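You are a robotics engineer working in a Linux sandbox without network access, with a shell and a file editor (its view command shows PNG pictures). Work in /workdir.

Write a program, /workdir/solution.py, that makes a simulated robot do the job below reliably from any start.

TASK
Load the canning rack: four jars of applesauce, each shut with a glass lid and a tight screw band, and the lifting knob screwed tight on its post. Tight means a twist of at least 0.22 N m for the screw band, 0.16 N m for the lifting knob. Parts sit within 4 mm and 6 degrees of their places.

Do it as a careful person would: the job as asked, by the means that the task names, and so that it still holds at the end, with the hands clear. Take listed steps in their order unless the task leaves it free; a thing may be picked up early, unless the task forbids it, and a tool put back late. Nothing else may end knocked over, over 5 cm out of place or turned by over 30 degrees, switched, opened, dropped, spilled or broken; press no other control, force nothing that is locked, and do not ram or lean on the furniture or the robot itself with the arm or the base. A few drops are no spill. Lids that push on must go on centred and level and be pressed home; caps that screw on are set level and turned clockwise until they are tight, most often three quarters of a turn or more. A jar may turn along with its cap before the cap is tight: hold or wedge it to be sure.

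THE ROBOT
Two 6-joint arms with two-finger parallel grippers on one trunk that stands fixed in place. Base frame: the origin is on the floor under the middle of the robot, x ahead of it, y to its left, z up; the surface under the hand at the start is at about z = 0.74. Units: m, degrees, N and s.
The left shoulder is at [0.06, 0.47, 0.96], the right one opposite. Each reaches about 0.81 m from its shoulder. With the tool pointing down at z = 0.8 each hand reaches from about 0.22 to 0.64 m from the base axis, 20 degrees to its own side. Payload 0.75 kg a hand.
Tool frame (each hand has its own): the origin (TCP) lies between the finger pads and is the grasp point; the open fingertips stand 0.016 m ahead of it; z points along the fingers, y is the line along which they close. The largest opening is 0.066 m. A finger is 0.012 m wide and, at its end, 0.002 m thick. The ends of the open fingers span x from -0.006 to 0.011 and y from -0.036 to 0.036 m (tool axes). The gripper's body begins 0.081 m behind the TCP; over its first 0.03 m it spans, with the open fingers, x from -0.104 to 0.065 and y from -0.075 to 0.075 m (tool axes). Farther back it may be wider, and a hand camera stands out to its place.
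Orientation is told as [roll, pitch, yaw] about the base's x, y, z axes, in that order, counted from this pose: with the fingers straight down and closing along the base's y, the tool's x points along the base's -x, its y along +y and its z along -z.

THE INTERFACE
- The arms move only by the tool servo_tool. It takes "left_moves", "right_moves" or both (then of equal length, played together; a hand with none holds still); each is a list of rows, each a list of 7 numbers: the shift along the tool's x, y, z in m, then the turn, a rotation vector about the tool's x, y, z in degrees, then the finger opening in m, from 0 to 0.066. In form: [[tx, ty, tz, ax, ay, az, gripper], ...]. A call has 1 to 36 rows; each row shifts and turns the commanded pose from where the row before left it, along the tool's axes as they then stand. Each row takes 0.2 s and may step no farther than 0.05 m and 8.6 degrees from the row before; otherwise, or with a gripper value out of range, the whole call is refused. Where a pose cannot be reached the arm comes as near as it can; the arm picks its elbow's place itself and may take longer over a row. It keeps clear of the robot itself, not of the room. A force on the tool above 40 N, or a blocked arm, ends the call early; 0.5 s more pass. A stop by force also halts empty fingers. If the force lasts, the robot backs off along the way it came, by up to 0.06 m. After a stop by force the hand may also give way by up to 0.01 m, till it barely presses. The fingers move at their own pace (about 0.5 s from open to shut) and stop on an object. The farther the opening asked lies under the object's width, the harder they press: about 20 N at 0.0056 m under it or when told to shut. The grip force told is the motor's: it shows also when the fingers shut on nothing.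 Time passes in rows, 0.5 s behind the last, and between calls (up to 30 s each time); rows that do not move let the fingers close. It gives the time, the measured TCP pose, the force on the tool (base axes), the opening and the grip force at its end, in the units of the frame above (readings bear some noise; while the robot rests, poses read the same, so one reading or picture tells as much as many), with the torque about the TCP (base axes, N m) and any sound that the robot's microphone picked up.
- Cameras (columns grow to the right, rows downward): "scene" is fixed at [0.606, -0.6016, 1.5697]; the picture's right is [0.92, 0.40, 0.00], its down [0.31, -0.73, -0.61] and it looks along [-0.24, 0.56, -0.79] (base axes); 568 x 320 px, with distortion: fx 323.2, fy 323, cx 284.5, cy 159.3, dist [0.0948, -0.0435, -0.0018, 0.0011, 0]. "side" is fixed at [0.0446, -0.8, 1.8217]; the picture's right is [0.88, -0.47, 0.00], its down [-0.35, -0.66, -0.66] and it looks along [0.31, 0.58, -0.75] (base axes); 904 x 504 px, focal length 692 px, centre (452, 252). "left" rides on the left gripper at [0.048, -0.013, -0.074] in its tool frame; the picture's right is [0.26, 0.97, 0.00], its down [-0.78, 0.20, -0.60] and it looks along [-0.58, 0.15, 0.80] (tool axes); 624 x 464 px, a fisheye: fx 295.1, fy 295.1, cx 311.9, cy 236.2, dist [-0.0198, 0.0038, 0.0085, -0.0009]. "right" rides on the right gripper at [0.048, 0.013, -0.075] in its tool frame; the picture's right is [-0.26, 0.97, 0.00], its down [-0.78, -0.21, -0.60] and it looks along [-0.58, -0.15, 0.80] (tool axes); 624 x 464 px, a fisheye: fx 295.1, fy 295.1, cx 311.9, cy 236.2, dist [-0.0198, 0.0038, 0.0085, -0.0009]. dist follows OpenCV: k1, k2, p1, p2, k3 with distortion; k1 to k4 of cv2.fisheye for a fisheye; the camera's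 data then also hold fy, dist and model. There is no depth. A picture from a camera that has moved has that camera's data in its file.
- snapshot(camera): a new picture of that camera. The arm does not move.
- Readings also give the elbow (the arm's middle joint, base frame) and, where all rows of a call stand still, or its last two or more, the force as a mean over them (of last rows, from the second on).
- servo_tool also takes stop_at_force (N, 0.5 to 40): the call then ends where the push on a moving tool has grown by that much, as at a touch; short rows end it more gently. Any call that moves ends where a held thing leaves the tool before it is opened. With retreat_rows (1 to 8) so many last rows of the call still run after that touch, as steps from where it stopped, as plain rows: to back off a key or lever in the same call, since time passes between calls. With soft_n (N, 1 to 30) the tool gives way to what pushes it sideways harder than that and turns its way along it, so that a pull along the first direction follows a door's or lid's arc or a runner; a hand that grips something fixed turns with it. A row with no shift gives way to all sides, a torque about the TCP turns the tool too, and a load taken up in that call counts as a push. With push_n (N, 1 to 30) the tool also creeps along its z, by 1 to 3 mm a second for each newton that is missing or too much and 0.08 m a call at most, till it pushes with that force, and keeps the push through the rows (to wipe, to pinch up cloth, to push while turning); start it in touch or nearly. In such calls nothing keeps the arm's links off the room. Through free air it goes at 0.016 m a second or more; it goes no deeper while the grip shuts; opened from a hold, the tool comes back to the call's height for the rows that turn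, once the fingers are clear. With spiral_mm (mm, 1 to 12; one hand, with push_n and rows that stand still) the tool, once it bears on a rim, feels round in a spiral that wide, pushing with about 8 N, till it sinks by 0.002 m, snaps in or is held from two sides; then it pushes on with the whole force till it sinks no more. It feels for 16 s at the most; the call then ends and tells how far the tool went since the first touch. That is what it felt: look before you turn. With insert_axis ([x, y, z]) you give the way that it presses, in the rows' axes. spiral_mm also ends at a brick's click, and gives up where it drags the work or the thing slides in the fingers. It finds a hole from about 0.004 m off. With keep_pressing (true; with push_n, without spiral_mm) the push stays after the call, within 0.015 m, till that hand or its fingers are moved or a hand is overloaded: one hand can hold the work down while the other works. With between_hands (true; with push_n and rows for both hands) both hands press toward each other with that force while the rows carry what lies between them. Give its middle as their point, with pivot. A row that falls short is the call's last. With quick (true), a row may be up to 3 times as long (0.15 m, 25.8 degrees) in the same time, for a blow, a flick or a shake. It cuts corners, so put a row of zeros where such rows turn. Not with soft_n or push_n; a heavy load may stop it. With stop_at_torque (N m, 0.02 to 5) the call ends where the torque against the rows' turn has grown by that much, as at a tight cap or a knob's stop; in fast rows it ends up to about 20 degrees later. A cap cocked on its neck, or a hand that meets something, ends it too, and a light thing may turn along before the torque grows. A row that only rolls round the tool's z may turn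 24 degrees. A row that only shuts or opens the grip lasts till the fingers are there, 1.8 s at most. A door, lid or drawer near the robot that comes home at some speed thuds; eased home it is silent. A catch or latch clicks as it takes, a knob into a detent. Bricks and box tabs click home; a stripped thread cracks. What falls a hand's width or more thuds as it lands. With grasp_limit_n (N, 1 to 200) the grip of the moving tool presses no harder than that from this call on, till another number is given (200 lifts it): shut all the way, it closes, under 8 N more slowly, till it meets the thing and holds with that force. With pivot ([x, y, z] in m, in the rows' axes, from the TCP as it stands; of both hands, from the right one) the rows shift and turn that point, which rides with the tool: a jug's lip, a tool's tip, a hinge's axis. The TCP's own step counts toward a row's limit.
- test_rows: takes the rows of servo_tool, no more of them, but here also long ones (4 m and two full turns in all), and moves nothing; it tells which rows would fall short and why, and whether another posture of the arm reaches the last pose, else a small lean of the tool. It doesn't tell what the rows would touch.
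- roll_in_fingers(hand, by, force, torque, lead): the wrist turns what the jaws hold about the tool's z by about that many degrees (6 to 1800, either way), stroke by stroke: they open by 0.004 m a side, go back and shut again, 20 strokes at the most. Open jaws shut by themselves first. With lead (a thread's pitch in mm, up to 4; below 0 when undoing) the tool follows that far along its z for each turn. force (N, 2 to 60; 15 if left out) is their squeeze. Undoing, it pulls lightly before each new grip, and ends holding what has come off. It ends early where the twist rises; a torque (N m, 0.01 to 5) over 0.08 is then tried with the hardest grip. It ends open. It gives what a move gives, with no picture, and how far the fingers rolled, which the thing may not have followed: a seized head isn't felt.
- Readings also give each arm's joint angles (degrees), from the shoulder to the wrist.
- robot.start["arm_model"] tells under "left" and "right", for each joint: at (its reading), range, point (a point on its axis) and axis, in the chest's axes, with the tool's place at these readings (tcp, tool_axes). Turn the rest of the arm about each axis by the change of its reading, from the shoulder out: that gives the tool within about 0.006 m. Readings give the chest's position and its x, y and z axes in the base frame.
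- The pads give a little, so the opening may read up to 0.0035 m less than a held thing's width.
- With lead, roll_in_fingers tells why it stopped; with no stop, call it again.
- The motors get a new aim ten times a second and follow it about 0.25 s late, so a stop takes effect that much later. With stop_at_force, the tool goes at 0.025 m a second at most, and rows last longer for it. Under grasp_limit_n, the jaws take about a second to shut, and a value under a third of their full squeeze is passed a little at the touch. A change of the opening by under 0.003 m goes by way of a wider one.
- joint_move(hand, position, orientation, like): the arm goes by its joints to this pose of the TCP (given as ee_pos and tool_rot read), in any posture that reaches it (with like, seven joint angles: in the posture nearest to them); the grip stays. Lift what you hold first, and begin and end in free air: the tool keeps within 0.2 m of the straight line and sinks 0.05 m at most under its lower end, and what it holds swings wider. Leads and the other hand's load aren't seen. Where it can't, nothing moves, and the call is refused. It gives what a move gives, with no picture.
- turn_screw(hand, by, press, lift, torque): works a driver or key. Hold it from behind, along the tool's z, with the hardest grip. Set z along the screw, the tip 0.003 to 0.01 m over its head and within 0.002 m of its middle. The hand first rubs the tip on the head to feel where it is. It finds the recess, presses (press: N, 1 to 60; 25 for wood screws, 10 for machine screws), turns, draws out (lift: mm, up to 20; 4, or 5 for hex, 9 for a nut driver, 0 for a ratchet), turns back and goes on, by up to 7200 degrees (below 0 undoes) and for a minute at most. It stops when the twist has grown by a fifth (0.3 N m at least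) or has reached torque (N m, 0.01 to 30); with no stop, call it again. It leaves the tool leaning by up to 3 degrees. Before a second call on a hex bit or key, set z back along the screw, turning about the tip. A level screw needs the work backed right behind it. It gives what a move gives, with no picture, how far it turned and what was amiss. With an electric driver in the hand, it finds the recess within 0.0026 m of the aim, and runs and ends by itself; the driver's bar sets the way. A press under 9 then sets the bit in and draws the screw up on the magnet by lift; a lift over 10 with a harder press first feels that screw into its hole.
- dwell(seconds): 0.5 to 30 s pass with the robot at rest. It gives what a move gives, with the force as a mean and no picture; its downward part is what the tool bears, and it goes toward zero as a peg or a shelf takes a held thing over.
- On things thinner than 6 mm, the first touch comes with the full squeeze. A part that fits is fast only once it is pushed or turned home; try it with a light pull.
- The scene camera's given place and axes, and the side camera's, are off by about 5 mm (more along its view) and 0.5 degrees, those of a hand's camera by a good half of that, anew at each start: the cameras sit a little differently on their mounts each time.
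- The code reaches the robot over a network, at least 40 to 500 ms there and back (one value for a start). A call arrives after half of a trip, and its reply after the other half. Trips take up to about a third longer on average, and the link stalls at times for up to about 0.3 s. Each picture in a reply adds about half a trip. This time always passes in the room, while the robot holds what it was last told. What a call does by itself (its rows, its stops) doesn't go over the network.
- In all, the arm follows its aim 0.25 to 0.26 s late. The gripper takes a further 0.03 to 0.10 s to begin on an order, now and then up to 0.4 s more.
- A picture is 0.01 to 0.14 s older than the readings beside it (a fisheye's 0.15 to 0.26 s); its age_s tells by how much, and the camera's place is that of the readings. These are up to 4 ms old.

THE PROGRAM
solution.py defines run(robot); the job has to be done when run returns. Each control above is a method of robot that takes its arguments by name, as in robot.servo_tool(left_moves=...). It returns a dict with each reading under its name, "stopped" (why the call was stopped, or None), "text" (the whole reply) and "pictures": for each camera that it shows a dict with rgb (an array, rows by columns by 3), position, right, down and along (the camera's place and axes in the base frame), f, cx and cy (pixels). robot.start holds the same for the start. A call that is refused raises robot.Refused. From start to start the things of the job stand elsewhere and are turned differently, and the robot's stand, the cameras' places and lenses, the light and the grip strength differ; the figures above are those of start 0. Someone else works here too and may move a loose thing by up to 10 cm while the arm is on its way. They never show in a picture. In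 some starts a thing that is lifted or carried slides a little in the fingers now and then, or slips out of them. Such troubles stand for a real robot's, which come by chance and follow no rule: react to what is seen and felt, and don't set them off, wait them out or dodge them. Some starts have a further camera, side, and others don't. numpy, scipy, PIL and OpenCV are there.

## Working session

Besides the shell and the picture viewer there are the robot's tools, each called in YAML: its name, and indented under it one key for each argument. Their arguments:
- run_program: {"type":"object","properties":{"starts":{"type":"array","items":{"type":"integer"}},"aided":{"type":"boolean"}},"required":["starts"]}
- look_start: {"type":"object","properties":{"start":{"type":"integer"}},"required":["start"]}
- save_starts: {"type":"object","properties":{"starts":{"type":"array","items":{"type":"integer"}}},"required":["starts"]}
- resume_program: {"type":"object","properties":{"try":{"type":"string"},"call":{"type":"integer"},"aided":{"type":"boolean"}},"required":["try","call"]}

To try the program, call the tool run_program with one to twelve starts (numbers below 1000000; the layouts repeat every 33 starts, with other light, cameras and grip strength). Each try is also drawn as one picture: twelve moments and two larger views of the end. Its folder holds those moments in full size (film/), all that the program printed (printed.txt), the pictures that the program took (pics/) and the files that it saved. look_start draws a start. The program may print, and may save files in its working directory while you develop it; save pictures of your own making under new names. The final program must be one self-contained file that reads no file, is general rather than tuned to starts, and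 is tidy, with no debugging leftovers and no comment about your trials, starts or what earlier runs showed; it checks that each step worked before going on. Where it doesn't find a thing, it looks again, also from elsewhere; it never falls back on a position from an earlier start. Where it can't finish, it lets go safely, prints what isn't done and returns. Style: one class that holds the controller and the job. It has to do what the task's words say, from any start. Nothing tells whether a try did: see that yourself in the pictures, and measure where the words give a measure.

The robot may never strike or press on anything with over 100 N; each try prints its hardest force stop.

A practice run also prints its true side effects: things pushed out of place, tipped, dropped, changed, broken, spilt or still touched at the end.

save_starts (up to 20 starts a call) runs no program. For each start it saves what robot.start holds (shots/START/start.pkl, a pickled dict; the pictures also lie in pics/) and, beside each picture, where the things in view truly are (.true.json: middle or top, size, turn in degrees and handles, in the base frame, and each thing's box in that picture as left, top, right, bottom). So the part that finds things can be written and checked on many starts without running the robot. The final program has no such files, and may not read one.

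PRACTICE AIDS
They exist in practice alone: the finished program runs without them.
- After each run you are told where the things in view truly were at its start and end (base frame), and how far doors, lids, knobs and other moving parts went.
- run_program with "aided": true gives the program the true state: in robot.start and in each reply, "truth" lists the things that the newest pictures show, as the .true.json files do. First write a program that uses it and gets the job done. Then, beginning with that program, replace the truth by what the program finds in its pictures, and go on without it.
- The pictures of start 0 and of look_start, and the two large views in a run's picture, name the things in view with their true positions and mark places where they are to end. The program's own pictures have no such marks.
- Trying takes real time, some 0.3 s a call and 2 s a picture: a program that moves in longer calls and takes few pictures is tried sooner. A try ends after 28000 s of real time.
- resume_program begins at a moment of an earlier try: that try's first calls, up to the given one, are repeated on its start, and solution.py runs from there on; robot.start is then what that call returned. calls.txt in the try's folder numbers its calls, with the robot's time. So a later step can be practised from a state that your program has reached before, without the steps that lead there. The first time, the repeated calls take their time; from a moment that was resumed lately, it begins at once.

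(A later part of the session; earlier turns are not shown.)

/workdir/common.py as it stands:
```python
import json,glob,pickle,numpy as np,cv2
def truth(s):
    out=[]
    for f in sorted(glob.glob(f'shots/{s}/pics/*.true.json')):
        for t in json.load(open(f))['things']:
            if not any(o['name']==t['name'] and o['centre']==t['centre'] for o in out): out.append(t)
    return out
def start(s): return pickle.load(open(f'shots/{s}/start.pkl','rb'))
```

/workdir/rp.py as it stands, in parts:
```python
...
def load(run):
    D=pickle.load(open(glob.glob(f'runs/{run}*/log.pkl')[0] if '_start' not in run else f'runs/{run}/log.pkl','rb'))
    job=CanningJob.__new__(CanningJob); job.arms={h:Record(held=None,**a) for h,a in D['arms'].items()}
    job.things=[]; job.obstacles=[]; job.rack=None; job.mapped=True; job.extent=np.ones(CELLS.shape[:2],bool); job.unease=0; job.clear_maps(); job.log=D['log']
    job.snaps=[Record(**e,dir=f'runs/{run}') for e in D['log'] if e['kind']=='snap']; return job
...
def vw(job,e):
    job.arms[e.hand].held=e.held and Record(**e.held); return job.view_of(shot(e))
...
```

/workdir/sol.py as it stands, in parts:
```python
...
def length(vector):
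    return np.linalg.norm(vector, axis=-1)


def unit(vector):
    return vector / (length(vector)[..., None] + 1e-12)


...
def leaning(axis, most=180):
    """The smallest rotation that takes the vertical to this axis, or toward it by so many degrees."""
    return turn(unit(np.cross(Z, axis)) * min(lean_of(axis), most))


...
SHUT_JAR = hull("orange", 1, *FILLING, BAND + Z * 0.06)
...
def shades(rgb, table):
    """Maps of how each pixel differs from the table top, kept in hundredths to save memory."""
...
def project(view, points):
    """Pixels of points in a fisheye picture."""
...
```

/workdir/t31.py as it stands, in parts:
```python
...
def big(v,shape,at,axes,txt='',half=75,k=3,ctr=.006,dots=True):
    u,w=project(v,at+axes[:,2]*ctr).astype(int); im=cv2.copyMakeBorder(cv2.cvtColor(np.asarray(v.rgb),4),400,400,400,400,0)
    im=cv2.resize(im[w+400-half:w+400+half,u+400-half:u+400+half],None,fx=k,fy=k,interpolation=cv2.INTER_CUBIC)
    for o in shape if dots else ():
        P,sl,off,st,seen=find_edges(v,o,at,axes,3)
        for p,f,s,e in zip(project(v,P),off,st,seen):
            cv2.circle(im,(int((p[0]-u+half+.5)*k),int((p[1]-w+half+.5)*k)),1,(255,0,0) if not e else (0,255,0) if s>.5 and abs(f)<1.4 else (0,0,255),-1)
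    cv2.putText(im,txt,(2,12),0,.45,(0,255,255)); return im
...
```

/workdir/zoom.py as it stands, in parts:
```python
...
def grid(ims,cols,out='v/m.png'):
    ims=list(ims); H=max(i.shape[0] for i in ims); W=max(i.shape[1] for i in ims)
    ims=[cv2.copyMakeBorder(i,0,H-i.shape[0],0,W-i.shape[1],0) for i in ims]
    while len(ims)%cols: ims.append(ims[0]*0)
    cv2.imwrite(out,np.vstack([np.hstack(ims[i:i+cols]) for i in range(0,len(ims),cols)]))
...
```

```bash
cd /workdir && sed -n 561,1123p src/c_job.py
```

```text
            arm.camera.eye = arm.camera.eye - np.median([fit.at for fit in fits], 0)
        for slack in (0.02, 0.008):
            sightings = [found for shot in shots for found in detect(self.view_of(shot), slack, LOOSE)]
            if len(sightings) < 10:
                raise RuntimeError("too little is seen on the table")
            for hand, error in calibrate(sightings).items():
                self.arms[hand].error = error
        self.calibrated = True

    # Planning

    def in_rack(self, thing):
        return length((thing.at - self.rack.at)[:2]) < RACK_RADIUS

    def footprints(self, margin):
        circles = [(*thing.at[:2], PARTS[thing.kind].radius + margin) for thing in self.things]
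        return discs([(*self.rack.at[:2], RACK_RADIUS + margin), *circles])

    def table_room(self):
        """A map of how far each cell lies from the table's edges and from all that is not to be moved."""
        free = cv2.morphologyEx(np.uint8(self.ground | self.footprints(0.006)), cv2.MORPH_CLOSE, np.ones((7, 7)))
        return cv2.distanceTransform(np.uint8(free & ~self.blocked & ~discs(self.obstacles)), cv2.DIST_L2, 5) * CELL

    def spots(self, thing, movable=()):
        """Places on the table where a thing could stand, and a cost for how cramped each one is."""
        cells = CELLS[::5, ::5].reshape(-1, 3)
        room = np.minimum(on_map(self.table_room(), cells), self.gap(cells[:, None], [thing, *movable]))
        room -= PARTS[thing.kind].radius
        return cells[room > 0.008], 200 * np.clip(0.022 - room[room > 0.008], 0, 1)

    def stance_costs(self, hand, kind, at, axes, without, bold=False):
        """The cost of each stance for holding a part here; infinite where it is out of reach or not clear.

        A bold stance may use up the margins that are otherwise kept.
        """
        position, tool = grip_pose(kind, at, axes, bearing(hand, at) + YAWS, TILTS)
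        low, high = inverse(hand, position, tool), inverse(hand, position + Z * 0.03, tool)
        usable = reachable(low, bold) & reachable(high, bold) & (bold | (TILTS <= 50))
        costs = np.full(YAWS.shape, np.inf)
        if usable.any():
            points = hand_points(jaws_for(kind))
            body, points = points[:, 2] < -0.03, placed(points, position[usable], tool[usable])
            floor = TABLE + 0.004 * (1 - on_map(self.ground, points))
            sunk = np.clip(floor - points[..., 2], 0, 1).max(1)
            gap = np.minimum(self.gap(points, without), points[:, body, 2].min(1) - TABLE)
            cost = TILTS[usable] / 12 + (YAWS[usable] / 50) ** 2 + np.clip((45 - high[usable, 2]) / 10, 0, 9) ** 2
            cost += np.clip((0.014 - gap) / 0.005, 0, 9) ** 2 + sunk * 700
            costs[usable] = np.where(gap > LEAST_GAP[bold], cost, np.inf)
        return costs

    def plan(self, thing, goals, upright=False, bold=False):
        """The cheapest way for one hand to take a thing to one of these goals with an unchanged tilt, if any."""
        best = None
        for hand in SIDE:
            taking = self.stance_costs(hand, thing.kind, thing.at, thing.axes, [thing], bold)
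            taking += self.chance.uniform(0, 0.3 + self.unease, taking.shape)
            taking[upright & (TILTS > 0)] = np.inf
            for goal in goals if np.isfinite(taking).any() else ():
                without = [thing, goal.base] if goal.base.kind in JARS or thing.kind == "knob" else [thing]
                putting = self.stance_costs(hand, thing.kind, place_of(goal), np.eye(3), without, bold)
                costs = taking.min(1) + putting.min(1) + goal.cost
                row = costs.argmin()
                if costs[row] < (best.cost if best else np.inf):
                    best = Record(thing=thing, goal=goal, hand=hand, cost=costs[row], bold=bold, tilt=TILTS[row, 0],
                                  take=YAWS[row, taking[row].argmin()], put=YAWS[row, putting[row].argmin()])
        return best

    def relay(self, thing, goals, upright, bold):
        """A plan that takes a thing to a place on the table from which it can reach one of these goals, if any."""
        if not any(np.isfinite(self.stance_costs(hand, thing.kind, thing.at, thing.axes, [thing], bold)).any()
                   for hand in SIDE):
            return None
        cells, costs = self.spots(thing)
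        reach = length((cells - shoulder(nearer_hand(place_of(goals[0]))))[:, :2])
        costs = costs + 10 * length(cells - thing.at) + 100 * np.clip(reach - UPRIGHT_REACH, 0, 1)
        for cell in cells[np.argsort(costs)][::3]:
            plan = self.plan(thing, [on_table(cell)], False, bold)
            pose, (thing.at, thing.axes) = (thing.at, thing.axes), (cell, np.eye(3))
            onward = plan and self.plan(thing, goals[:3], upright)
            thing.at, thing.axes = pose
            if onward:
                return plan
        return None

    def plan_for_any(self, things, goals, upright=False):
        """The cheapest plan for any of these things; failing that, a way by another place, or else a bold plan."""
        for bold in (False, True):
            plans = [plan for plan in (self.plan(thing, goals, upright, bold) for thing in things) if plan]
            if plans:
                return min(plans, key=lambda plan: plan.cost)
            for thing in things if goals else ():
                plan = self.relay(thing, goals, upright, bold)
                if plan:
                    return plan
        self.mapped = False
        raise RuntimeError(f"no hand can take a {things[0].kind} to its place")

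    def can_screw_at(self, at, without, spare=0.0):
        """Whether the right hand can turn a band on a jar here and the left hand can hold the jar, with some to spare."""
        position, tool = grip_pose("shut", at, np.eye(3), np.arange(0, 360, 15), np.zeros(24))
        return (length((at - shoulder("right"))[:2]) < UPRIGHT_REACH + 0.014 - spare
                and length(at - shoulder("left")) < 0.78 - spare
                and length((at - self.rack.at)[:2]) > RACK_RADIUS and on_map(self.table_room(), at[None]) > 0.025
                and self.gap(placed(hand_points(OPEN), position, tool), without).min() > 0.002 + spare / 3)

    def rack_goal(self):
        """The nearest place for the rack at which a hand can reach its post from straight above."""
        reach = length((self.rack.at - shoulder(nearer_hand(self.rack.at)))[:2])
        if reach < UPRIGHT_REACH + 0.008:
            return self.rack.at
        goals = np.vstack([ring(UPRIGHT_REACH - 0.005, TABLE, shoulder(hand), count=360) for hand in SIDE])
        ways = self.rack.at + np.linspace(0.2, 1, 9)[:, None, None] * (goals - self.rack.at)
        lack = np.clip(RACK_RADIUS + 0.005 - on_map(self.table_room(), ways).min(0), 0, 1)
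        return goals[np.argmin(length(goals - self.rack.at) + 20 * lack)]

    # Handling

    def approach(self, hand, thing, kind, yaw=0, tilt=0, bold=False):
        """Bring the open hand just above a thing; returns the pose in which to hold it as this kind of part."""
        self.use(hand)
        self.set_jaws(hand, jaws_for(kind))
        yaw = yaw + bearing(hand, thing.at)
        if not thing.gauged:
            self.inspect(hand, thing, thing.axes @ pointing(yaw, tilt), AHEAD)
        part = PARTS[kind]
        above = Z * (part.height - part.hold + part.depth + 0.006)
        position, axes = grip_pose(kind, thing.at, thing.axes, yaw, tilt)
        self.travel(hand, position + above + Z * 0.012, axes)
        for _ in range(3):
            self.settle(hand, position + above, axes, 0.001)
            self.look(hand)
            if not self.knows(thing):
                raise RuntimeError(f"the {kind} has been moved")
            aimed, (position, axes) = position, grip_pose(kind, thing.at, thing.axes, yaw, tilt)
            if length((position - aimed)[:2]) < 0.0015:
                break
        if self.gap(placed(hand_points(jaws_for(kind)), position, axes), [thing]) < LEAST_GAP[bold] - 0.004:
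            raise RuntimeError(f"something stands in the way beside the {kind}")
        return position, axes

    def take_hold(self, hand, kind, position, axes):
        if self.reach_down(hand, position, axes) > 0.0045:
            raise RuntimeError(f"the fingers do not get down beside the {kind}")
        self.grip(hand, kind)

    def take_along(self, hand, thing):
        """Count a thing as part of the hand."""
        position, axes = self.pose(hand)
        self.forget(thing)
        self.arms[hand].held = Record(kind=thing.kind, at=(thing.at - position) @ axes * [1, 0, 1],
                                      axes=axes.T @ thing.axes, score=0.0, refuges=0)

    def let_go(self, hand):
        """Open the hand and draw it up; returns the thing that it held, as it then stands."""
        arm, (position, axes) = self.arms[hand], self.pose(hand)
        held, arm.held = arm.held, None
        self.set_jaws(hand, jaws_for(held.kind) if held else OPEN)
        self.move(hand, position + Z * 0.035, within_reach(hand, position + Z * 0.035, axes), 0.01)
        if held:
            return Record(kind=held.kind, at=position + axes @ held.at, axes=np.eye(3), range=0.2, sightings=2,
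                          view=None, gauged=False)

    def withdraw(self, hand):
        self.let_go(hand)
        self.roll(hand, -self.joints(hand)[5])

    def holding(self, hand, place, axes):
        """The tool pose near these axes in which the held part stands level, with its foot at a place."""
        held = self.arms[hand].held
        level = leaning(axes @ held.axes[:, 2], 25).T @ axes
        posed = within_reach(hand, place + Z * 0.012 - level @ held.at, level)
        return place - posed @ held.at, posed

    def sight_goal(self, hand, goal, axes):
        """Measure a goal and the held part in one picture."""
        part, base = PARTS[self.arms[hand].held.kind], goal.base
        if base.kind in JARS:
            return self.inspect(hand, base, axes, BESIDE)
        view = self.look_at(hand, place_of(goal) + Z * goal.sink, axes, BESIDE + Z * part.hold / 2)
        if base is self.rack:
            return self.check_rack(view)
        covered = 1 - shade_round(view, "bare", ring(part.radius, TABLE, base.at))
        if self.gap(base.at[None]) < part.radius or not self.mapped and covered.sum() > 8:
            self.shun(base.at)

    def shun(self, place):
        self.blocked |= discs([(*place[:2], 0.02)])
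        raise RuntimeError("the place is taken")

    def put_down(self, hand, goal, yaw, tilt):
        """Lower the held part into its goal, and try again close by while it does not sink in."""
        held, base = self.arms[hand].held, goal.base
        axes = pointing(yaw + bearing(hand, place_of(goal)), tilt)
        for tries, aside in enumerate(SEARCH, 1):
            self.sight_goal(hand, goal, axes)
            askew = held.score <= 0.5 or lean_of(axes @ held.axes[:, 2]) > 20
            if not self.holds(hand, held.kind) or askew and (base.kind != "table" or tries > 1):
                raise RuntimeError(f"the {held.kind} has slipped in the fingers")
            above, posed = self.holding(hand, place_of(goal) + aside + Z * (goal.sink + 0.004), axes)
            below = above - Z * (goal.sink + 0.005)
            if held.kind == "lid" and base.kind in JARS:
                # Fingers that reach past the rim would grip the jar too.
                tips = placed(hand_points(self.width(hand)), below, posed)[:, 2].min()
                below[2] += max(0, base.at[2] + JAR_RIM - 0.001 - tips)
            self.travel(hand, above + Z * 0.012, posed)
            self.settle(hand, above, posed, 0.003 if base.kind == "table" else 0.0008)
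            if self.lower(hand, below, posed) < goal.slack and self.sits(hand, base):
                return
            self.move(hand, above + Z * 0.004, posed)
            if base.kind == "table" and tries > 1:
                self.shun(base.at)
        raise RuntimeError(f"the {held.kind} does not go into its place")

    def sits(self, hand, base):
        """Whether a lid or a band has stayed level as it went onto its jar, and whether the knob is on its stud."""
        held = self.arms[hand].held
        if base.kind in JARS:
            axes = self.view_of(self.snapshot(hand)).tool[1]
            return held.score > 0.65 and lean_of(axes @ held.axes[:, 2]) < 5
        return held.kind != "knob" or base is not self.rack or self.catches(hand)

    def carry_out(self, plan):
        """Pick a thing up, put it down at its goal and see that it is there."""
        hand, thing, base = plan.hand, plan.thing, plan.goal.base
        if thing.kind == "lid" and not thing.gauged:
            return self.gauge(hand, thing)
        if base is self.rack:
            self.inspect_rack(hand)
        pose = self.approach(hand, thing, thing.kind, plan.take, plan.tilt, plan.bold)
        thing.gauged = False
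        self.take_hold(hand, thing.kind, *pose)
        self.take_along(hand, thing)
        self.put_down(hand, plan.goal, plan.put, plan.tilt)
        axes, thing = self.pose(hand)[1], self.let_go(hand)
        if base.kind in JARS:
            thing, base.kind = base, "lidded" if thing.kind == "lid" else "banded"
        elif base is self.rack and thing.kind == "knob":
            self.knob_on = True
            return
        else:
            self.things.append(thing)
        self.inspect(hand, thing, axes, AHEAD)

    def set_aside(self, thing, wanted):
        """Move a thing to a free place outside the wanted ones, away from the rack's way and the right hand's work."""
        cells, costs = self.spots(thing)
        in_way = distance_to_line(cells, self.rack.at, self.rack_goal()) < RACK_RADIUS + 0.045
        in_work = (length((cells - shoulder("right"))[:, :2]) < UPRIGHT_REACH + 0.07) & (cells[:, 1] > -0.2)
        costs = costs + 10 * length(cells - thing.at) + 5 * in_way + 2 * in_work + 100 * wanted(cells)
        order = np.argsort(costs)[:120:2]
        self.carry_out(self.plan_for_any([thing], [on_table(cells[i], costs[i]) for i in order if costs[i] < 100]))

    # Screwing

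    def square_lid(self, jar):
        """Pinch a lid and its jar's neck together, crosswise, so that a lid which rests on the rim drops in."""
        position, axes = self.approach("right", jar, "shut", self.chance.uniform(20, 70))
        self.take_hold("right", "lid", np.append(position[:2], TABLE + BAND_HOLD), axes)
        self.set_jaws("right", OPEN)
        self.roll("right", 90)
        self.grip("right", "lid")
        self.let_go("right")
        self.inspect("right", jar, self.upright("right"), AHEAD)
        self.squared = jar

    def rewind(self, hand, kind, position):
        """Let go of a cap, turn the wrist back and take hold again."""
        self.set_jaws(hand, jaws_for(kind))
        self.roll(hand, -WRIST_RANGE - self.joints(hand)[5])
        self.take_hold(hand, kind, position, self.upright(hand))

    def catches(self, hand):
< truncated 2 characters >      """Give the held knob a part of a turn; tells whether it then withstands a light pull."""
        self.roll(hand, 120, 16)
        position, axes = self.pose(hand)
        self.move(hand, position + Z * 0.014, axes, 0.004)
        if self.pose(hand)[0][2] > position[2] + 0.008 and self.push(hand) > -5:
            self.roll(hand, -120)
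            return False
        self.move(hand, position, axes, 0.004)
        return True

    def tighten(self, hand, kind, position, step, strokes):
        """Turn a cap clockwise, stroke by stroke, until it resists with plenty of twist or all the fingers give."""
        enough, plenty = TWISTS[kind]
        for _ in range(strokes):
            felt = peak = 0
            while self.joints(hand)[5] < WRIST_RANGE - 5 and self.holds(hand, kind):
                if felt < 0.1:
                    self.roll(hand, WRIST_RANGE - self.joints(hand)[5], step, stop_at_torque=0.13)
                self.roll(hand, 3 if felt < 0.25 else 1.5)
                felt = self.reading[hand + "_wrist_torque"][2]
                if felt > plenty or peak > max(enough, felt):
                    return
                peak = max(peak, felt)
            self.rewind(hand, kind, position)
        raise RuntimeError("the thread does not get tight")

    def side_pose(self, foot, jar):
        """The lowest clear pose in which the left hand can hold a jar from the side, above where it stands."""
        for height, yaw in product(np.arange(0.08, 0.24, 0.01), (0, -10, 10, -20, 20, -30)):
            position, axes = foot + Z * height, pointing(bearing("left", foot) + yaw, 90)
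            way = position - np.outer(np.linspace(0, STANDOFF, 7), axes[:, 2])
            points = placed(hand_points(OPEN), way, axes)
            if (points[..., 2].min() > TABLE + 0.025 and self.gap(points, [jar]).min() > 0.015
                    and inverse("left", way[-1], axes, -1)[4] > -100):
                break
        return position, axes

    def screw_band(self, jar):
        """Start a band on the table, then lift the jar by it and tighten it against the left hand."""
        position, axes = self.approach("right", jar, "shut")
        foot = np.append(position[:2], TABLE)
        self.rewind_above("right", "shut", foot + Z * BAND_HOLD, axes)
        self.roll("right", 2 * WRIST_RANGE, 20)
        self.rewind("right", "shut", np.append(self.pose("right")[0][:2], TABLE + BAND_HOLD))
        self.roll("right", 40, 20)
        hold, side = self.side_pose(foot, jar)
        low = self.pose("right")[0]
        hoist = self.hoist = Record(low=low, top=low + Z * (hold[2] - SIDE_HOLD - TABLE), hold=hold, side=side,
                                    standby=hold - STANDOFF * side[:, 2], regrips=0)
        self.swing("left", *level_pose("left"), -1)
        self.travel("left", *aloft(hoist.standby, side))
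        self.travel("left", hoist.standby, side)
        self.move("right", hoist.top, self.upright("right"), 0.012)
        self.hold_from_side(jar, foot + self.pose("right")[0] - low, side)
        hoist.top = self.pose("right")[0] + Z * (TABLE + BAND_HOLD - low[2])
        self.tighten("right", "shut", hoist.top, 5, 4)
        jar.kind, jar.at[2] = "shut", TABLE
        self.end_hoist()
        self.inspect("right", jar, pointing(bearing("right", jar.at)), AHEAD)

    def end_hoist(self):
        """Set the hanging jar back on the table, and take both hands away from it."""
        hoist = self.hoist
        if self.arms["left"].opening == 0:
            hoist.regrips += 1
            if self.width("left") > 0.04 and not self.holds("right", "shut", 0.0015) and hoist.regrips < 4:
                self.rewind("right", "shut", hoist.top)
            self.set_jaws("left", OPEN)
        if length(self.pose("left")[0] - hoist.hold) < STANDOFF - 0.01:
            self.move("left", hoist.standby, hoist.side)
        if not self.arms["right"].held:
            if self.holds("right", "shut", 0.008):
                self.lower("right", hoist.low - Z * 0.002, self.upright("right"))
            self.withdraw("right")
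        self.hoist = None
        self.park("left")

    def rewind_above(self, hand, kind, position, axes):
        """Turn the open hand back to the start of its range, go down and take hold of a cap."""
        self.roll(hand, -WRIST_RANGE - self.joints(hand)[5])
        self.take_hold(hand, kind, position, axes @ about(Z, -WRIST_RANGE - self.posture(hand, position, axes)[5]))

    def hold_from_side(self, jar, at, side):
        """Find the jar that hangs in the right hand, and grip its body with the left one."""
        fit = trace([self.view_of(self.snapshot("left"))], [SHUT_JAR], at, np.eye(3),
                    (0.004, 0.004, 0.002), 2, pivot=0.07, reaches=(20, 12, 8, 5, 3))
        if fit.score < 0.34:
            jar.kind = "lidded"
            self.take_along("right", Record(kind="band", at=at + Z * LID_SEAT, axes=np.eye(3)))
            raise RuntimeError("the jar has not come up with its band")
        hold = fit.at + SIDE_HOLD * fit.axes[:, 2]
        self.settle("left", hold - 0.05 * side[:, 2], side, 0.0012, -0.012 * side[:, 2])
        self.move("left", hold, side, 0.008)
        if length(self.pose("left")[0] - hold) > 0.008:
            raise RuntimeError("the left hand does not get round the jar")
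        self.grip("left", "jar", 0.008)

    def screw_knob(self, hand):
        self.inspect_rack(hand)
        self.set_jaws(hand, jaws_for("knob"))
        position, axes = grip_pose("knob", self.rack.at + Z * 0.108, np.eye(3), bearing(hand, self.rack.at), 0)
        self.travel(hand, position + Z * 0.04, axes)
        self.settle(hand, position + Z * 0.028, axes, 0.0007)
        self.knob_on = False
        self.rewind_above(hand, "knob", position, axes)
        self.knob_on = True
        self.tighten(hand, "knob", position, 16, 12)
        self.knob_tight = True
        self.withdraw(hand)

    # The job

    def shut_next_jar(self, jars):
        """Take the jar that is furthest along one step further."""
        stage = max(JARS.index(jar.kind) for jar in jars)
        jars = [jar for jar in jars if jar.kind == JARS[stage]]
        ready = [jar for jar in jars if self.can_screw_at(jar.at, [jar], 0.01 * (jar.kind == "jar"))]
        if not ready:
            self.bring_to_work(min(jars, key=lambda jar: length(jar.at - shoulder("right"))))
        elif ready[0].kind == "banded":
            self.screw_band(ready[0])
        elif ready[0].kind == "lidded" and ready[0] is not self.squared:
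            self.square_lid(ready[0])
        else:
            kind, sink, slack = ("lid", 0.0055, 0.003) if ready[0].kind == "jar" else ("band", 0.013, 0.008)
            self.carry_out(self.plan_for_any(self.needed(kind), [seat(ready[0], Z * LID_SEAT, sink, slack)]))

    def bring_to_work(self, jar):
        """Bring a jar to where its band can be screwed on, or clear such a place."""
        others = [thing for thing in self.things if thing is not jar and not self.in_rack(thing)]
        for movable in [[], *([other] for other in others), others]:
            cells, costs = self.spots(jar, movable)
            reach = length((cells - shoulder("right"))[:, :2])
            costs = costs + 20 * length(cells - shoulder("left")) + 40 * np.clip(reach - 0.53, 0, 1)
            order = [i for i in np.argsort(costs) if reach[i] < UPRIGHT_REACH - 0.004 and costs[i] < 19][:30]
            goals = [on_table(cells[i], costs[i]) for i in order if self.can_screw_at(cells[i], [jar, *movable], 0.016)]
            if goals and not movable:
                return self.carry_out(self.plan_for_any([jar], goals))
            if goals:
                at = goals[0].base.at
                blocker = min(movable, key=lambda thing: length(thing.at - at))
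                return self.set_aside(blocker, lambda cells: length(cells - at) < 0.11)
        raise RuntimeError("there is no room to work")

    def empty_wells(self):
        """The empty wells as goals; those far from the arms are to be filled first."""
        wells = [seat(self.rack, well + Z * PLATE, WELL_RIM - PLATE + 0.003, 0.009) for well in WELLS]
        for well in wells:
            well.cost = -150 * length(place_of(well) - shoulder(nearer_hand(place_of(well))))
        return [well for well in wells if all(length(jar.at - place_of(well)) > 0.02 for jar in self.known(*JARS))]

    def drag_rack(self, goal):
        """Clear the rack's way, then pull it by its post to where the knob can be screwed on."""
        for thing in self.things:
            way = RACK_RADIUS + PARTS[thing.kind].radius + 0.008
            if not self.in_rack(thing) and distance_to_line(thing.at, self.rack.at, goal) < way:
                return self.set_aside(thing, lambda cells: distance_to_line(cells, self.rack.at, goal) < way + 0.012)
        hand = nearer_hand(goal)
        self.inspect_rack(hand)
        self.set_jaws(hand, 0.04)
        post = self.rack.at + Z * 0.106
        axes = within_reach(hand, post + Z * 0.04, pointing(bearing(hand, post)))
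        self.travel(hand, post + Z * 0.045, axes)
        self.settle(hand, post + Z * 0.035, axes, 0.002)
        self.lower(hand, post, axes)
        self.set_jaws(hand, 0)
        if not 0.004 < self.width(hand) < 0.02:
            raise RuntimeError("the hand has missed the post")
        start = self.pose(hand)[0]
        self.move(hand, post + goal - self.rack.at, axes, 0.008)
        self.shift_rack(self.rack.at + self.pose(hand)[0] - start, self.rack.axes)
        self.set_jaws(hand, 0.04)
        self.move(hand, self.pose(hand)[0] + Z * 0.04, axes)
        self.inspect_rack(hand)

    def loose(self, kinds):
        """The things of these kinds outside the rack: the sure ones, or else those that were only glimpsed."""
        things = [thing for thing in self.things if thing.kind in kinds and not self.in_rack(thing)]
        return list(filter(is_sure, things)) or things

    def needed(self, *kinds):
        """The loose things of these kinds. If a search finds none, the whole table has to be looked over again."""
        if not self.loose(kinds):
            self.search(kinds)
        if not self.loose(kinds):
            self.mapped = False
            raise RuntimeError(f"no {kinds[0]} is in sight")
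        return self.loose(kinds)

    def loaded(self):
        return [jar for jar in self.known("shut", "banded") if self.rack and self.in_rack(jar)]

    def step(self):
        """Do the next thing that the job needs."""
        if not self.mapped:
            return self.survey()
        loose = self.needed(*JARS) if len(self.loaded()) < 4 else []
        shut = [jar for jar in loose if jar.kind == "shut"]
        unshut = [jar for jar in loose if jar.kind != "shut"]
        plans = [plan for plan in (self.plan(jar, self.empty_wells()) for jar in shut) if plan]
        in_work = [jar for jar in shut if self.can_screw_at(jar.at, [jar])]
        goal = self.rack_goal()
        if plans:
            self.carry_out(min(plans, key=lambda plan: plan.cost))
        elif unshut and in_work:
            self.set_aside(in_work[0], lambda cells: length((cells - shoulder("right"))[:, :2]) < UPRIGHT_REACH + 0.05)
        elif unshut:
            self.shut_next_jar(unshut)
        elif goal is not self.rack.at:
            self.drag_rack(goal)
        elif shut:
            self.carry_out(self.plan_for_any(shut, self.empty_wells()))
        elif not self.knob_on:
            self.carry_out(self.plan_for_any(self.needed("knob"), [seat(self.rack, Z * 0.111, 0.006, 0.006)], True))
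        else:
            self.screw_knob(nearer_hand(self.rack.at))

    def recover(self):
        """Set down what the hands still hold, and draw them back."""
        self.reading, self.squared = self.robot.dwell(seconds=0.5), None
        if self.hoist:
            self.end_hoist()
        for hand, arm in self.arms.items():
            if arm.held and self.width(hand) < 0.02:
                arm.held, self.mapped = None, False
            if arm.held:
                self.set_down(hand)
            elif self.joints(hand)[4] < 0:
                self.park(hand)
            elif not arm.parked:
                self.withdraw(hand)

    def set_down(self, hand):
        """Take a held part, however it sits in the fingers, to a free place, and feel the way down till it stands."""
        held, (position, axes) = self.arms[hand].held, self.pose(hand)
        held.refuges += 1
        place = np.append((position + axes @ held.at)[:2], TABLE)
        if held.refuges < 5:
            goal, axes = self.refuge(hand)
            self.sight_goal(hand, goal, axes)
            place = place_of(goal)
            self.travel(hand, *self.holding(hand, place + Z * 0.04, axes))
        position, axes = self.holding(hand, place, axes)
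        for height in np.arange(self.pose(hand)[0][2], position[2] - 0.012, -0.004):
            self.move(hand, np.append(position[:2], height), axes)
            if self.pose(hand)[0][2] - height > 0.009 or self.push(hand) > 9:
                break
        thing = self.let_go(hand)
        thing.at = place
        self.things.append(thing)

    def refuge(self, hand):
        """A free place nearby for the held part, and the tool's axes with which it stands there."""
        held = self.arms[hand].held
        row = np.argmin(abs(TILTS[:, 0] - np.degrees(np.arcsin(-held.axes[0, 2]))))
        cells, costs = self.spots(held)
        costs = costs + 20 * length(cells - self.pose(hand)[0]) + self.chance.uniform(0, 1 + self.unease, len(costs))
        for limit, cell in product((6, np.inf), cells[np.argsort(costs)]):
            stances = self.stance_costs(hand, held.kind, cell, np.eye(3), [], limit > 6)[row]
            if stances.min() < limit:
                return on_table(cell), pointing(bearing(hand, cell) + YAWS[row, stances.argmin()], TILTS[row, 0])
        raise RuntimeError(f"there is no room to set the {held.kind} down")

    def missing(self):
        """What is not done, in words."""
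        count = 4 - len(self.loaded())
        return [f"{count} jars are not shut and loaded"] * (count > 0) + ["the knob is not tight"] * (not self.knob_tight)

    def run(self):
        failures, troubled = [], False
        for _ in range(150):
            try:
                if troubled:
                    self.recover()
                    troubled = False
                if self.missing() and len(failures) <= MAX_FAILURES:
                    self.step()
                    self.unease *= 0.7
                    continue
                for hand in SIDE:
                    self.park(hand)
                break
            except Exception as trouble:
                failures.append(trouble)
                troubled, self.unease = True, self.unease + 1
        if self.missing():
            print("Not done:", "; ".join(self.missing()), *(f"({trouble})" for trouble in failures[-1:]))


def run(robot):
    CanningJob(robot).run()
```

```bash
cd /workdir && cat dev.py rp.py ed.py t31.py rs.py; cat osim.py | head -120
```

```text
# ---- development wrapper (not part of the final program)
import pickle, traceback, time as _time
np.set_printoptions(precision=4, suppress=True, linewidth=220)
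_NM = {'jar': 'preserving jar', 'lidded': 'preserving jar', 'banded': 'preserving jar', 'shut': 'preserving jar', 'lid': 'glass lid', 'band': 'screw band', 'knob': 'lifting knob', 'rack': 'canning rack'}

def stress(job, say):
    rng = np.random.default_rng(int(job.reading['left_ee_pos'][0] * 1e4)); put = job.put_down; count = {}
    def put_down(hand, goal, *a):
        SEARCH[:2] = 0; kind = job.arms[hand].held.kind; count[kind] = count.get(kind, 0) + 1
        if goal.base.kind in JARS and count[kind] == 1:
            for i in (0, 1): SEARCH[i] = about(Z, rng.choice([0, 180, 0, 180, 90, 270]) + rng.uniform(-30, 30) + bearing(hand, goal.base.at) + a[0]) @ X * rng.uniform(.004, .0065)
            say('OFFSETS', SEARCH[0], SEARCH[1])
        return put(hand, goal, *a)
    job.put_down = put_down; job.missing = lambda: [] if job.known('shut') else ['x']
    job.run()


def capped(job, say):
    kind = ['lidded', 'banded'][int(job.reading['left_ee_pos'][0] * 1e4) % 2]; f = job.shut_next_jar; done = []
    def g(jars):
        for jar in jars:
            if jar.kind == kind and not done: done.append(1); say('FORCED MOVE'); return job.bring_to_work(jar)
        f(jars)
    job.shut_next_jar = g
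    job.run()


EXPERIMENT = capped; MAX_FAILURES = 8


def run(robot):
    log = []; out = open('ev.txt', 'w'); st = Record(n=0, truth=[], depth=0, pics=0, t=0, troubles=0)
    def say(*a): print('%4d %5.0f' % (st.n, st.t), ' ' * st.depth, *a, file=out, flush=True)
    class Proxy:
        start = robot.start; Refused = robot.Refused
        def __getattr__(s, name):
            def f(**k):
                try: r = getattr(robot, name)(**k)
                except robot.Refused as e: say('REFUSED', name, str(e)[:200]); raise
                st.n += 1; st.t = r.get('time', st.t)
                if r.get('truth'): st.truth = r['truth']
                if name != 'snapshot':
                    if r.get('stopped'): say('STOP', r['stopped'][:110])
                    for l in r['text'].split('\n'):
                        if 'out of reach' in l or 'sound' in l.lower() or 'fell short' in l: say('TEXT', l[:170])
                    log.append(dict(kind=name, n=st.n, args=k, r={a: b for a, b in r.items() if a not in ('pictures', 'truth')}))
                return r
            return f
    job = CanningJob(Proxy())
    def tr(kind, at, axes):
        h = POST_TOP if kind == 'rack' else .068 if kind in JARS else PARTS[kind].height
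        c = at + axes[:, 2] * h / 2; T = [t for t in st.truth if t['name'] == _NM[kind]]
        if not T: return ''
        t = min(T, key=lambda t: length(t['centre'] - c)); return 'err%s tilt%s' % (np.round((c - t['centre']) * 1000, 1), t['tilt'])
    def caps(t):
        J = [u for u in st.truth if u['name'] == _NM['jar'] and length((u['centre'] - t.at)[:2]) < .02]
        return J and t.kind in JARS and ' '.join('%s%s/%d' % (u['name'][6:], ((np.array(u['centre']) - J[0]['centre']) * 1000).round().astype(int), u['tilt']) for u in st.truth if u is not J[0] and length((u['centre'] - t.at)[:2]) < .02 and 'rack' not in u['name']) or ''
    def fmt(a):
        if isinstance(a, Record):
            if hasattr(a, 'thing'): return 'PLAN %s %s->%s %s t%d y%d/%d c%.1f' % (a.hand, fmt(a.thing), a.goal.base.kind, place_of(a.goal).round(3), a.tilt, a.take, a.put, a.cost) + ' BOLD' * a.bold
            if hasattr(a, 'kind'): return '%s%s' % (a.kind, a.at.round(3))
            return '.'
        if isinstance(a, np.ndarray): return str(a.round(4)) if a.size < 4 else '.'
        return str(a) if isinstance(a, (str, int, float)) else '.'
    def wrapm(name, after=None, before=True):
        f = getattr(job, name)
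        def g(*a, **k):
            if before: say(name, *map(fmt, a)); st.depth += 1
            try:
                r = f(*a, **k)
                if after: after(r, *a)
                return r
            except Exception as e:
                if name in ('step', 'recover'): say('TROUBLE', e if isinstance(e, RuntimeError) else traceback.format_exc()); st.troubles += 1
                raise
            finally:
                if before: st.depth -= 1
        setattr(job, name, g)
    for n in ('carry_out', 'screw_band', 'screw_knob', 'drag_rack', 'recover', 'set_aside', 'end_hoist', 'set_down', 'lose', 'search', 'square_lid'): wrapm(n)
    wrapm('step', before=False)
    def a_survey(r):
        say('errors', *[(h, a.error.round(1)) for h, a in job.arms.items()]); say('obstacles', len(job.obstacles), 'rack', job.rack.at)
        say(*['%s%s#%d' % (t.kind, t.at.round(3), t.sightings) for t in job.things])
        pickle.dump((job.ground, job.obstacles, [(t.kind, t.at) for t in job.things], job.rack), open('map%d.pkl' % st.n, 'wb'))
    wrapm('survey', a_survey)
    def a_snap(shot, hand):
        arm = job.arms[hand]; st.pics += 1; shot.n = st.n
        log.append(dict(kind='snap', n=st.n, hand=hand, q=shot.q, opening=shot.opening, truth=st.truth, held=arm.held and dict(vars(arm.held)),
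                        things=[(t.kind, t.at.copy(), t.axes) for t in job.things], rack=job.rack and (job.rack.at, job.rack.axes), other=job.pose('right' if hand == 'left' else 'left')))
        cv2.imwrite('s%04d.png' % st.n, shot.rgb)
    wrapm('snapshot', a_snap, False)
    def dump(*a): pickle.dump(dict(log=log, arms={h: dict(error=a.error, camera=a.camera, table=getattr(a, 'table', None)) for h, a in job.arms.items()}), open('log.pkl', 'wb'))
    wrapm('recover', dump, False); wrapm('screw_band', dump, False)
    def a_look(view, hand):
        held = job.arms[hand].held
        if held: say('inhand', held.kind, "%.2f" % held.score, (held.at * 1000).round(1), 'lean%.1f' % lean_of((view.tool[1] @ held.axes)[:, 2]), tr(held.kind, view.tool[0] + view.tool[1] @ held.at, view.tool[1] @ held.axes))
    wrapm('look', a_look, False)
    wrapm('inspect', lambda r, h, t, *a: say('seen', fmt(t), tr(t.kind, t.at, t.axes), caps(t)), False)
    wrapm('check_rack', lambda r, v: say('rack', job.rack.at, '%.1f' % turn_of(job.rack.axes)[2], tr('rack', job.rack.at, job.rack.axes)), False)
    wrapm('gauge', lambda r, h, t: say('gauged', fmt(t), 'lean%.1f' % lean_of(t.axes[:, 2]), tr('lid', t.at, t.axes)), False)
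    def a_sits(r, h, base):
        held = job.arms[h].held; p, a = job.pose(h)
        if base.kind in JARS: say('sits', r, held.kind, "%.2f" % held.score, (held.at * 1000).round(1), 'lean%.1f' % lean_of(a @ held.axes[:, 2]), tr(held.kind, p + a @ held.at, a @ held.axes))
    wrapm('sits', a_sits, False)
    wrapm('catches', lambda r, h: say('catches', r, [(e['r'][h + '_ee_pos'][2], e['r'][h + '_contact_force'][2]) for e in log[-3:]]), False)
    def a_side(r, jar, at, side):
        T = [t for t in st.truth if t['name'] == _NM['jar']]; t = min(T, key=lambda t: length(t['centre'] - at)) if T else None
        say('side', (job.pose('left')[0]).round(4), 'jar', t and t['centre'], 'F', job.reading['left_contact_force'], job.reading['right_contact_force'])
    wrapm('hold_from_side', a_side, False)
    def a_settle(r, h, p, *a): say('settle', h[0], ((job.pose(h)[0] - p) * 1000).round(1))
    wrapm('settle', a_settle, False)
    wrapm('lower', lambda r, h, p, *a: say('lower', h[0], ((job.pose(h)[0] - p) * 1000).round(1), 'F', job.reading[h + '_contact_force']), False)
    wrapm('reach_down', lambda r, h, p, *a: say('down', h[0], ((job.pose(h)[0] - p) * 1000).round(1), 'F', job.reading[h + '_contact_force']), False)
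    wrapm('set_jaws', lambda r, h, o, *a: o or say('grip', h[0], job.width(h), job.reading[h + '_finger_force']), False)
    wrapm('roll', lambda r, h, a, *b: a > 0 and say('roll', h[0], int(a), 'q6 %d' % job.joints(h)[5], 'T', job.reading[h + '_wrist_torque'][2], 'z%.4f' % job.pose(h)[0][2], 'F', job.reading[h + '_contact_force'], job.width(h), r), False)
    try:
        EXPERIMENT(job, say) if EXPERIMENT else job.run()
        say('END', job.missing())
        print('END', job.missing(), 'calls', st.n, 'troubles', st.troubles)
    except Exception:
        say(traceback.format_exc()); print(traceback.format_exc()[-600:])
    finally:
        dump()
import pickle,glob,sys,time
exec(''.join(open(f'src/{n}.py').read() for n in('a_geom','b_vision','c_job')))
from zoom import grid
np.set_printoptions(precision=4,suppress=True,linewidth=200)
NM={'jar':'preserving jar','lidded':'preserving jar','banded':'preserving jar','shut':'preserving jar','lid':'glass lid','band':'screw band','knob':'lifting knob','rack':'canning rack'}
def load(run):
    D=pickle.load(open(glob.glob(f'runs/{run}*/log.pkl')[0] if '_start' not in run else f'runs/{run}/log.pkl','rb'))
    job=CanningJob.__new__(CanningJob); job.arms={h:Record(held=None,**a) for h,a in D['arms'].items()}
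    job.things=[]; job.obstacles=[]; job.rack=None; job.mapped=True; job.extent=np.ones(CELLS.shape[:2],bool); job.unease=0; job.clear_maps(); job.log=D['log']
    job.snaps=[Record(**e,dir=f'runs/{run}') for e in D['log'] if e['kind']=='snap']; return job
def shot(e): return Record(hand=e.hand,q=e.q,opening=e.opening,rgb=cv2.imdecode(e.png,1) if hasattr(e,'png') else cv2.imread('%s/s%04d.png'%(e.dir,e.n)))
def vw(job,e):
    job.arms[e.hand].held=e.held and Record(**e.held); return job.view_of(shot(e))
def at_n(job,n): return min(job.snaps,key=lambda e:abs(e.n-n))
def draw(v,things=(),txt='',k=1):
    im=cv2.cvtColor(v.rgb,4).copy(); edge=cv2.morphologyEx(v.clear,cv2.MORPH_GRADIENT,np.ones((2,2)))>0; im[edge]=(255,80,0)
    for d in things:
        for o in PARTS[d.kind].shape:
            P=find_edges(v,o,d.at,d.axes,3)[0]
            for p in project(v,P): cv2.circle(im,(int(p[0]+.5),int(p[1]+.5)),1,(0,0,255),-1)
        p=project(v,d.at+Z*PARTS[d.kind].mark); cv2.putText(im,d.kind,(int(p[0]-12),int(p[1]+4)),0,.45,(255,255,255))
    im=cv2.resize(im,None,fx=k,fy=k,interpolation=cv2.INTER_AREA); cv2.putText(im,txt,(3,15),0,.5,(0,255,255)); return im
def show(run,ns,k=.75,cols=4):
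    job=load(run); ims=[]
    for n in ns:
        e=at_n(job,n); v=vw(job,e); D=detect(v,0); h=job.arms[e.hand].held
        if h: D.append(Record(kind=h.kind,at=v.tool[0]+v.tool[1]@h.at,axes=v.tool[1]@h.axes)); 
        ims.append(draw(v,D,'%s %d %s'%(run[-9:],e.n,e.hand),k))
    return ims
if __name__=='__main__':
    ims=[]
    for a in sys.argv[1:]:
        r,ns=a.split(':'); ims+=show(r,[int(n) for n in ns.split(',')])
    grid(ims,min(4,len(ims)))
# tiny editing helper over the three source files
F=['src/a_geom.py','src/b_vision.py','src/c_job.py']; S=[open(f).read() for f in F]
def rep(x,y):
    n=[s.count(x) for s in S]; assert sum(n)==1,(n,x[:80]); i=n.index(1); S[i]=S[i].replace(x,y); open(F[i],'w').write(S[i])
def between(a,b,y):
    n=[s.count(a) for s in S]; assert sum(n)==1,(n,a); i=n.index(1); p=S[i].index(a); q=S[i].index(b,p+1); S[i]=S[i][:p]+y+S[i][q:]; open(F[i],'w').write(S[i])
from rp import *
def big(v,shape,at,axes,txt='',half=75,k=3,ctr=.006,dots=True):
    u,w=project(v,at+axes[:,2]*ctr).astype(int); im=cv2.copyMakeBorder(cv2.cvtColor(np.asarray(v.rgb),4),400,400,400,400,0)
    im=cv2.resize(im[w+400-half:w+400+half,u+400-half:u+400+half],None,fx=k,fy=k,interpolation=cv2.INTER_CUBIC)
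    for o in shape if dots else ():
        P,sl,off,st,seen=find_edges(v,o,at,axes,3)
        for p,f,s,e in zip(project(v,P),off,st,seen):
            cv2.circle(im,(int((p[0]-u+half+.5)*k),int((p[1]-w+half+.5)*k)),1,(255,0,0) if not e else (0,255,0) if s>.5 and abs(f)<1.4 else (0,0,255),-1)
    cv2.putText(im,txt,(2,12),0,.45,(0,255,255)); return im
if __name__=='__main__':
  job=load('029_start33'); ims=[]
  for ns,xy in (((446,448,450,457),(.36,-.335)),((290,292,294,299),(.357,-.132))):
    for n in ns:
        e=at_n(job,n); v=vw(job,e); t=min([t for t in e.truth if 'glass' in t['name']],key=lambda t:length(np.array(t['centre'][:2])-xy))
        lid=[x for x in e.things if x[0]=='lid' and length(x[1][:2]-xy)<.02][0]
        f=trace_part(v,'lid',lid[1],lid[2] if t['tilt'] else np.eye(3),(.004,.004,.0005),5 if t['tilt'] else .01)
        ims.append(big(v,PARTS['lid'].shape,f.at,f.axes,'%d tilt%d fit%.0f s%.2f'%(e.n,t['tilt'],lean_of(f.axes[:,2]),f.score)))
  grid(ims,4)
# replay the first survey offline: python rs.py 025
from rp import *
from common import truth
from multiprocessing import Pool
def resurvey(run):
    job=load(run); S=[shot(e) for e in job.snaps[:16]]; it=iter(S)
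    job.pose=lambda h:(np.array([0,0.08 if h=='left' else -.2,1]),0); job.use=job.travel=lambda *a:0; job.snapshot=lambda h:next(it)
    job.calibrated=True; job.chance=np.random.default_rng(0); job.knob_on=job.knob_tight=False; job.survey(); return job
def one(run):
    job=resurvey(run); n=int(run.split('start')[1])%33; T=truth(n); s=run[9:]+' '; E=[]
    for t in T:
        k={b:a for a,b in NM.items() if a in LOOSE}.get(t['name'])
        if k:
            d=[length((x.at+x.axes[:,2]*PARTS[k].height/2-t['centre'])[:2]) for x in job.things if x.kind==k]; E.append(min(d+[1])*1000)
        if t['name']==NM['rack']: s+='rack %s '%((job.rack.at-t['centre'])[:2]*1000).round(1)
    s+='n%d err %s sight %s obs %d'%(len(job.things),np.sort(E)[[6,-3,-2,-1]].round(1),sorted(t.sightings for t in job.things)[:4],len(job.obstacles))
    g=job.ground; im=np.dstack([g*60,g*110,g*60]).astype(np.uint8); P=lambda x,y:(int((y+.6)/CELL),int((x-.15)/CELL))
    for x,y,r_,t in sorted(job.obstacles,key=lambda o:o[3]): cv2.circle(im,P(x,y),int(r_/CELL),(0,int(max(0,255-(t-.74)*1500)),255),-1)
    for t in job.things: cv2.circle(im,P(*t.at[:2]),int(PARTS[t.kind].radius/CELL),dict(jar=(0,160,255),lid=(255,255,0),band=(255,0,255)).get(t.kind,(255,255,255)),1)
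    for t in T:
        if t['name'] in('motor unit','gear head'): cv2.circle(im,P(*t['centre'][:2]),10,(255,0,0),1)
    cv2.circle(im,P(*job.rack.at[:2]),41,(255,255,255),1); im=im[::-1,::-1].copy(); cv2.putText(im,run,(3,290),0,.5,(255,255,255))
    return s,im
if __name__=='__main__':
    runs=[d[5:] for r in sys.argv[1:] for d in sorted(glob.glob(f'runs/{r}*'))]
    O=Pool(2).map(one,runs,1); print('\n'.join(o[0] for o in O)); grid([o[1] for o in O],3)
import sys,time,pickle
exec(''.join(open(f'src/{n}.py').read() for n in('a_geom','b_vision','c_job')))
from common import truth
from multiprocessing import Pool
K={'preserving jar':'jar','glass lid':'lid','screw band':'band','lifting knob':'knob'}
class Sim(CanningJob):
    def __init__(s,n):
        T=truth(n); s.log=[]; s.chance=np.random.default_rng(0); s.knob_on=s.knob_tight=False; s.mapped=True; s.unease=0; s.squared=None; s.things=[]; s.leaf=1
        g=lambda nm:([t for t in T if t['name']==nm]+[None])[0]
        r=g('canning rack'); c=np.array(r['centre']); s.rack=Record(kind='rack',at=np.r_[c[:2],TABLE],axes=about(Z,r['yaw'])); s.c=c
        b=g('lid board') or dict(centre=c+[-.02,-.175,0],yaw=90); bc=np.array(b['centre'])
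        for t in T:
            if t['name'] in K:
                k=K[t['name']]; l=(np.array(t['centre'])-bc)@about(Z,b['yaw']); d=about(Z,b['yaw'])@(X*np.sign(l[0]) if abs(l[0])-.035>abs(l[1])-.15 else Y*np.sign(l[1])); ax=about(np.cross(Z,d),t['tilt'])
                s.things.append(Record(kind=k,at=np.array(t['centre'])-ax[:,2]*PARTS[k].height/2,axes=ax,sightings=5,range=.1,gauged=True))
        front=min(c[0]-.235,min(t.at[0] for t in s.things)-.042); left=max(c[1]+.29,max(t.at[1] for t in s.things)+.035)
        L=(CELLS-bc)@about(Z,b['yaw'])
        s.table=(CELLS[...,0]>front)&(CELLS[...,1]<left)&~((abs(L[...,0])<.035)&(abs(L[...,1])<.15))&~((CELLS[...,0]>c[0]+.2)&(abs(CELLS[...,1]-c[1]-.02)<.22))
        gh=g('gear head'); gh=np.array(gh['centre']) if gh else c+[-.08,-.42,0]; m=g('motor unit'); m=np.array(m['centre']) if m else gh+[.11,0,0]
        s.obstacles=[(*gh[:2],.028,.80),(*m[:2],.03,.87),(gh[0]-.043,gh[1]-.083,.03,.78)]
        s.obstacles+=[(x,y,.018,TABLE+min(.22,.015+1.5*(x-c[0]-.19))) for x in np.arange(c[0]+.2,c[0]+.34,.02) for y in np.arange(c[1]-.18,c[1]+.22,.02)]
        s.clear_maps(); s.extent=s.table; s.blocked=(abs(L[...,0])<.037)&(abs(L[...,1])<.152); s.upd()
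    def upd(s): s.ground=s.ground|(s.table&~s.footprints(.002))
    def survey(s): raise RuntimeError('survey')
    def carry_out(s,p):
        t,g=p.thing,p.goal; at=place_of(g); gs=[]
        for a,ax,y,wo in((t.at,t.axes,p.take,[t]),(at,np.eye(3),p.put,[t,g.base] if g.base.kind in JARS or t.kind=='knob' else [t])):
            P=placed(hand_points(jaws_for(t.kind)),*grip_pose(t.kind,a,ax,bearing(p.hand,a)+y,p.tilt)); gs.append(s.gap(P,wo))
            Q=P[abs(P[:,1]-s.c[1]-.02)<.22]
            if len(Q): s.leaf=min(s.leaf,((s.c[0]+.2+.75*(Q[:,2]-TABLE)-Q[:,0])*.8).min())
        s.log.append('%s%s%s%d%s%s'%(t.kind,{'table':'>T','rack':'>R'}.get(g.base.kind,''),p.hand[0].upper(),p.tilt,'BOLD'*p.bold,'!%d'%(min(gs)*1000) if min(gs)<.006 else ''))
        if g.base.kind in JARS: s.forget(t); g.base.kind='lidded' if t.kind=='lid' else 'banded'
        else: t.at=at; t.axes=np.eye(3)
        if t.kind=='knob' and g.base is s.rack: s.knob_on=True
        s.upd()
    def screw_band(s,j):
        p,a=s.side_pose(j.at,j); j.kind='shut'; s.log.append('S(%.2f,%.2f,h%d)'%(*j.at[:2],(p[2]-TABLE)*100-2.8))
    def drag_rack(s,goal):
        for t in s.things:
            if not s.in_rack(t) and distance_to_line(t.at,s.rack.at,goal)<RACK_RADIUS+PARTS[t.kind].radius+.008: return CanningJob.drag_rack(s,goal)
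        s.log.append('DRAG%.2f'%length(goal-s.rack.at)); s.shift_rack(goal,s.rack.axes); s.upd()
    def square_lid(s,j): s.squared=j
    def screw_knob(s,h): s.knob_tight=True
def one(n):
    s=Sim(n); t=time.time()
    try:
        for i in range(55):
            if not s.missing(): break
            s.step()
        else: s.log.append('LOOP')
    except RuntimeError as e: s.log.append('FAIL '+str(e))
    return n,s.log,s.leaf,time.time()-t
if __name__=='__main__':
    V='-v' in sys.argv; N=[int(a) for a in sys.argv[1:] if a!='-v']
    for n,log,leaf,t in Pool(2).imap(one,N or range(33)):
        import re
        odd=[l for l in log if '!' in l or 'BOLD' in l or l.startswith(('FAIL','LOOP','DRAG')) or re.match('(lid|band|knob|shut)>T',l) or re.search('[LR](40|45|50)',l)]
        print(n,len(log),'leaf%.3f'%leaf,'%ds'%t,' '.join(log if V else odd[:14]),'h',max([int(l[l.index('h')+1:-1]) for l in log if l.startswith('S(')]+[0]))
```

```bash
cd /workdir && cat > t60.py <<'E'
from t31 import *
job=load('035_start163'); ims=[]
print([e.n for e in job.snaps if 205<e.n<330])
import pickle
from common import start
print([ (j['range']) for j in start(0)['arm_model']['right']['joints']] if 'joints' in start(0)['arm_model']['right'] else start(0)['arm_model']['right'])
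a=unit(np.array([.397,-.01,.773])-[.364,-.018,.77]); at=np.array([.364,-.018,.77])-.034*a
for e in job.snaps:
    if 212<=e.n<=246:
        v=vw(job,e); p=project(v,at+a*.04)
        if 0<p[0]<624 and 0<p[1]<464:
            im=big(v,[SHUT_JAR],at,leaning(a),'%d r%.2f'%(e.n,length(v.eye-at)),half=70,k=2,ctr=.04,dots=False)
            w=Record(**vars(v)); w.rgb=np.dstack([np.uint8(np.clip(v.shades[s]*2.5,0,255)) for s in('orange','sauce','dark')])
            ims.append(np.vstack([im,big(w,[SHUT_JAR],at,leaning(a),'',half=70,k=2,ctr=.04,dots=False)]))
grid(ims[:12],6)
E
python t60.py
```

```text
[212, 214, 216, 218, 220, 222, 224, 226, 230, 232, 234, 236, 238, 240, 242, 244, 249, 252, 256, 264, 269, 271, 273, 277, 281, 285, 289, 292, 296, 305, 308, 311, 315, 323, 327]
{'at': [35.64, 15.29, 0.0, 79.73, 0.13, 85.54, 35.44], 'range': [[-175.0, 175.0], [-104.0, 70.0], [0.0, 0.0], [2.0, 178.0], [-175.0, 175.0], [-105.0, 126.0], [-175.0, 175.0]], 'point': [[0.06, -0.47, -0.0481], [0.06, -0.47, 0.0], [0.06, -0.47, 0.0], [0.171, -0.3904, 0.2737], [0.3329, -0.2743, 0.2562], [0.4138, -0.2163, 0.2474], [0.4129, -0.2167, 0.1427]], 'axis': [[0.0, 0.0, 1.0], [-0.5827, 0.8127, 0.0], [0.0, 0.0, 0.0], [-0.5827, 0.8127, 0.0], [0.8096, 0.5805, -0.0875], [-0.5825, 0.8128, 0.0023], [-0.0093, -0.0038, -1.0]], 'slides': [False, False, False, False, False, False, False], 'tcp': [0.4121, -0.2171, 0.0477], 'tool_axes': [[-1.0, -0.0024, 0.0085], [-0.0025, 1.0, -0.0038], [-0.0085, -0.0038, -1.0]]}
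```

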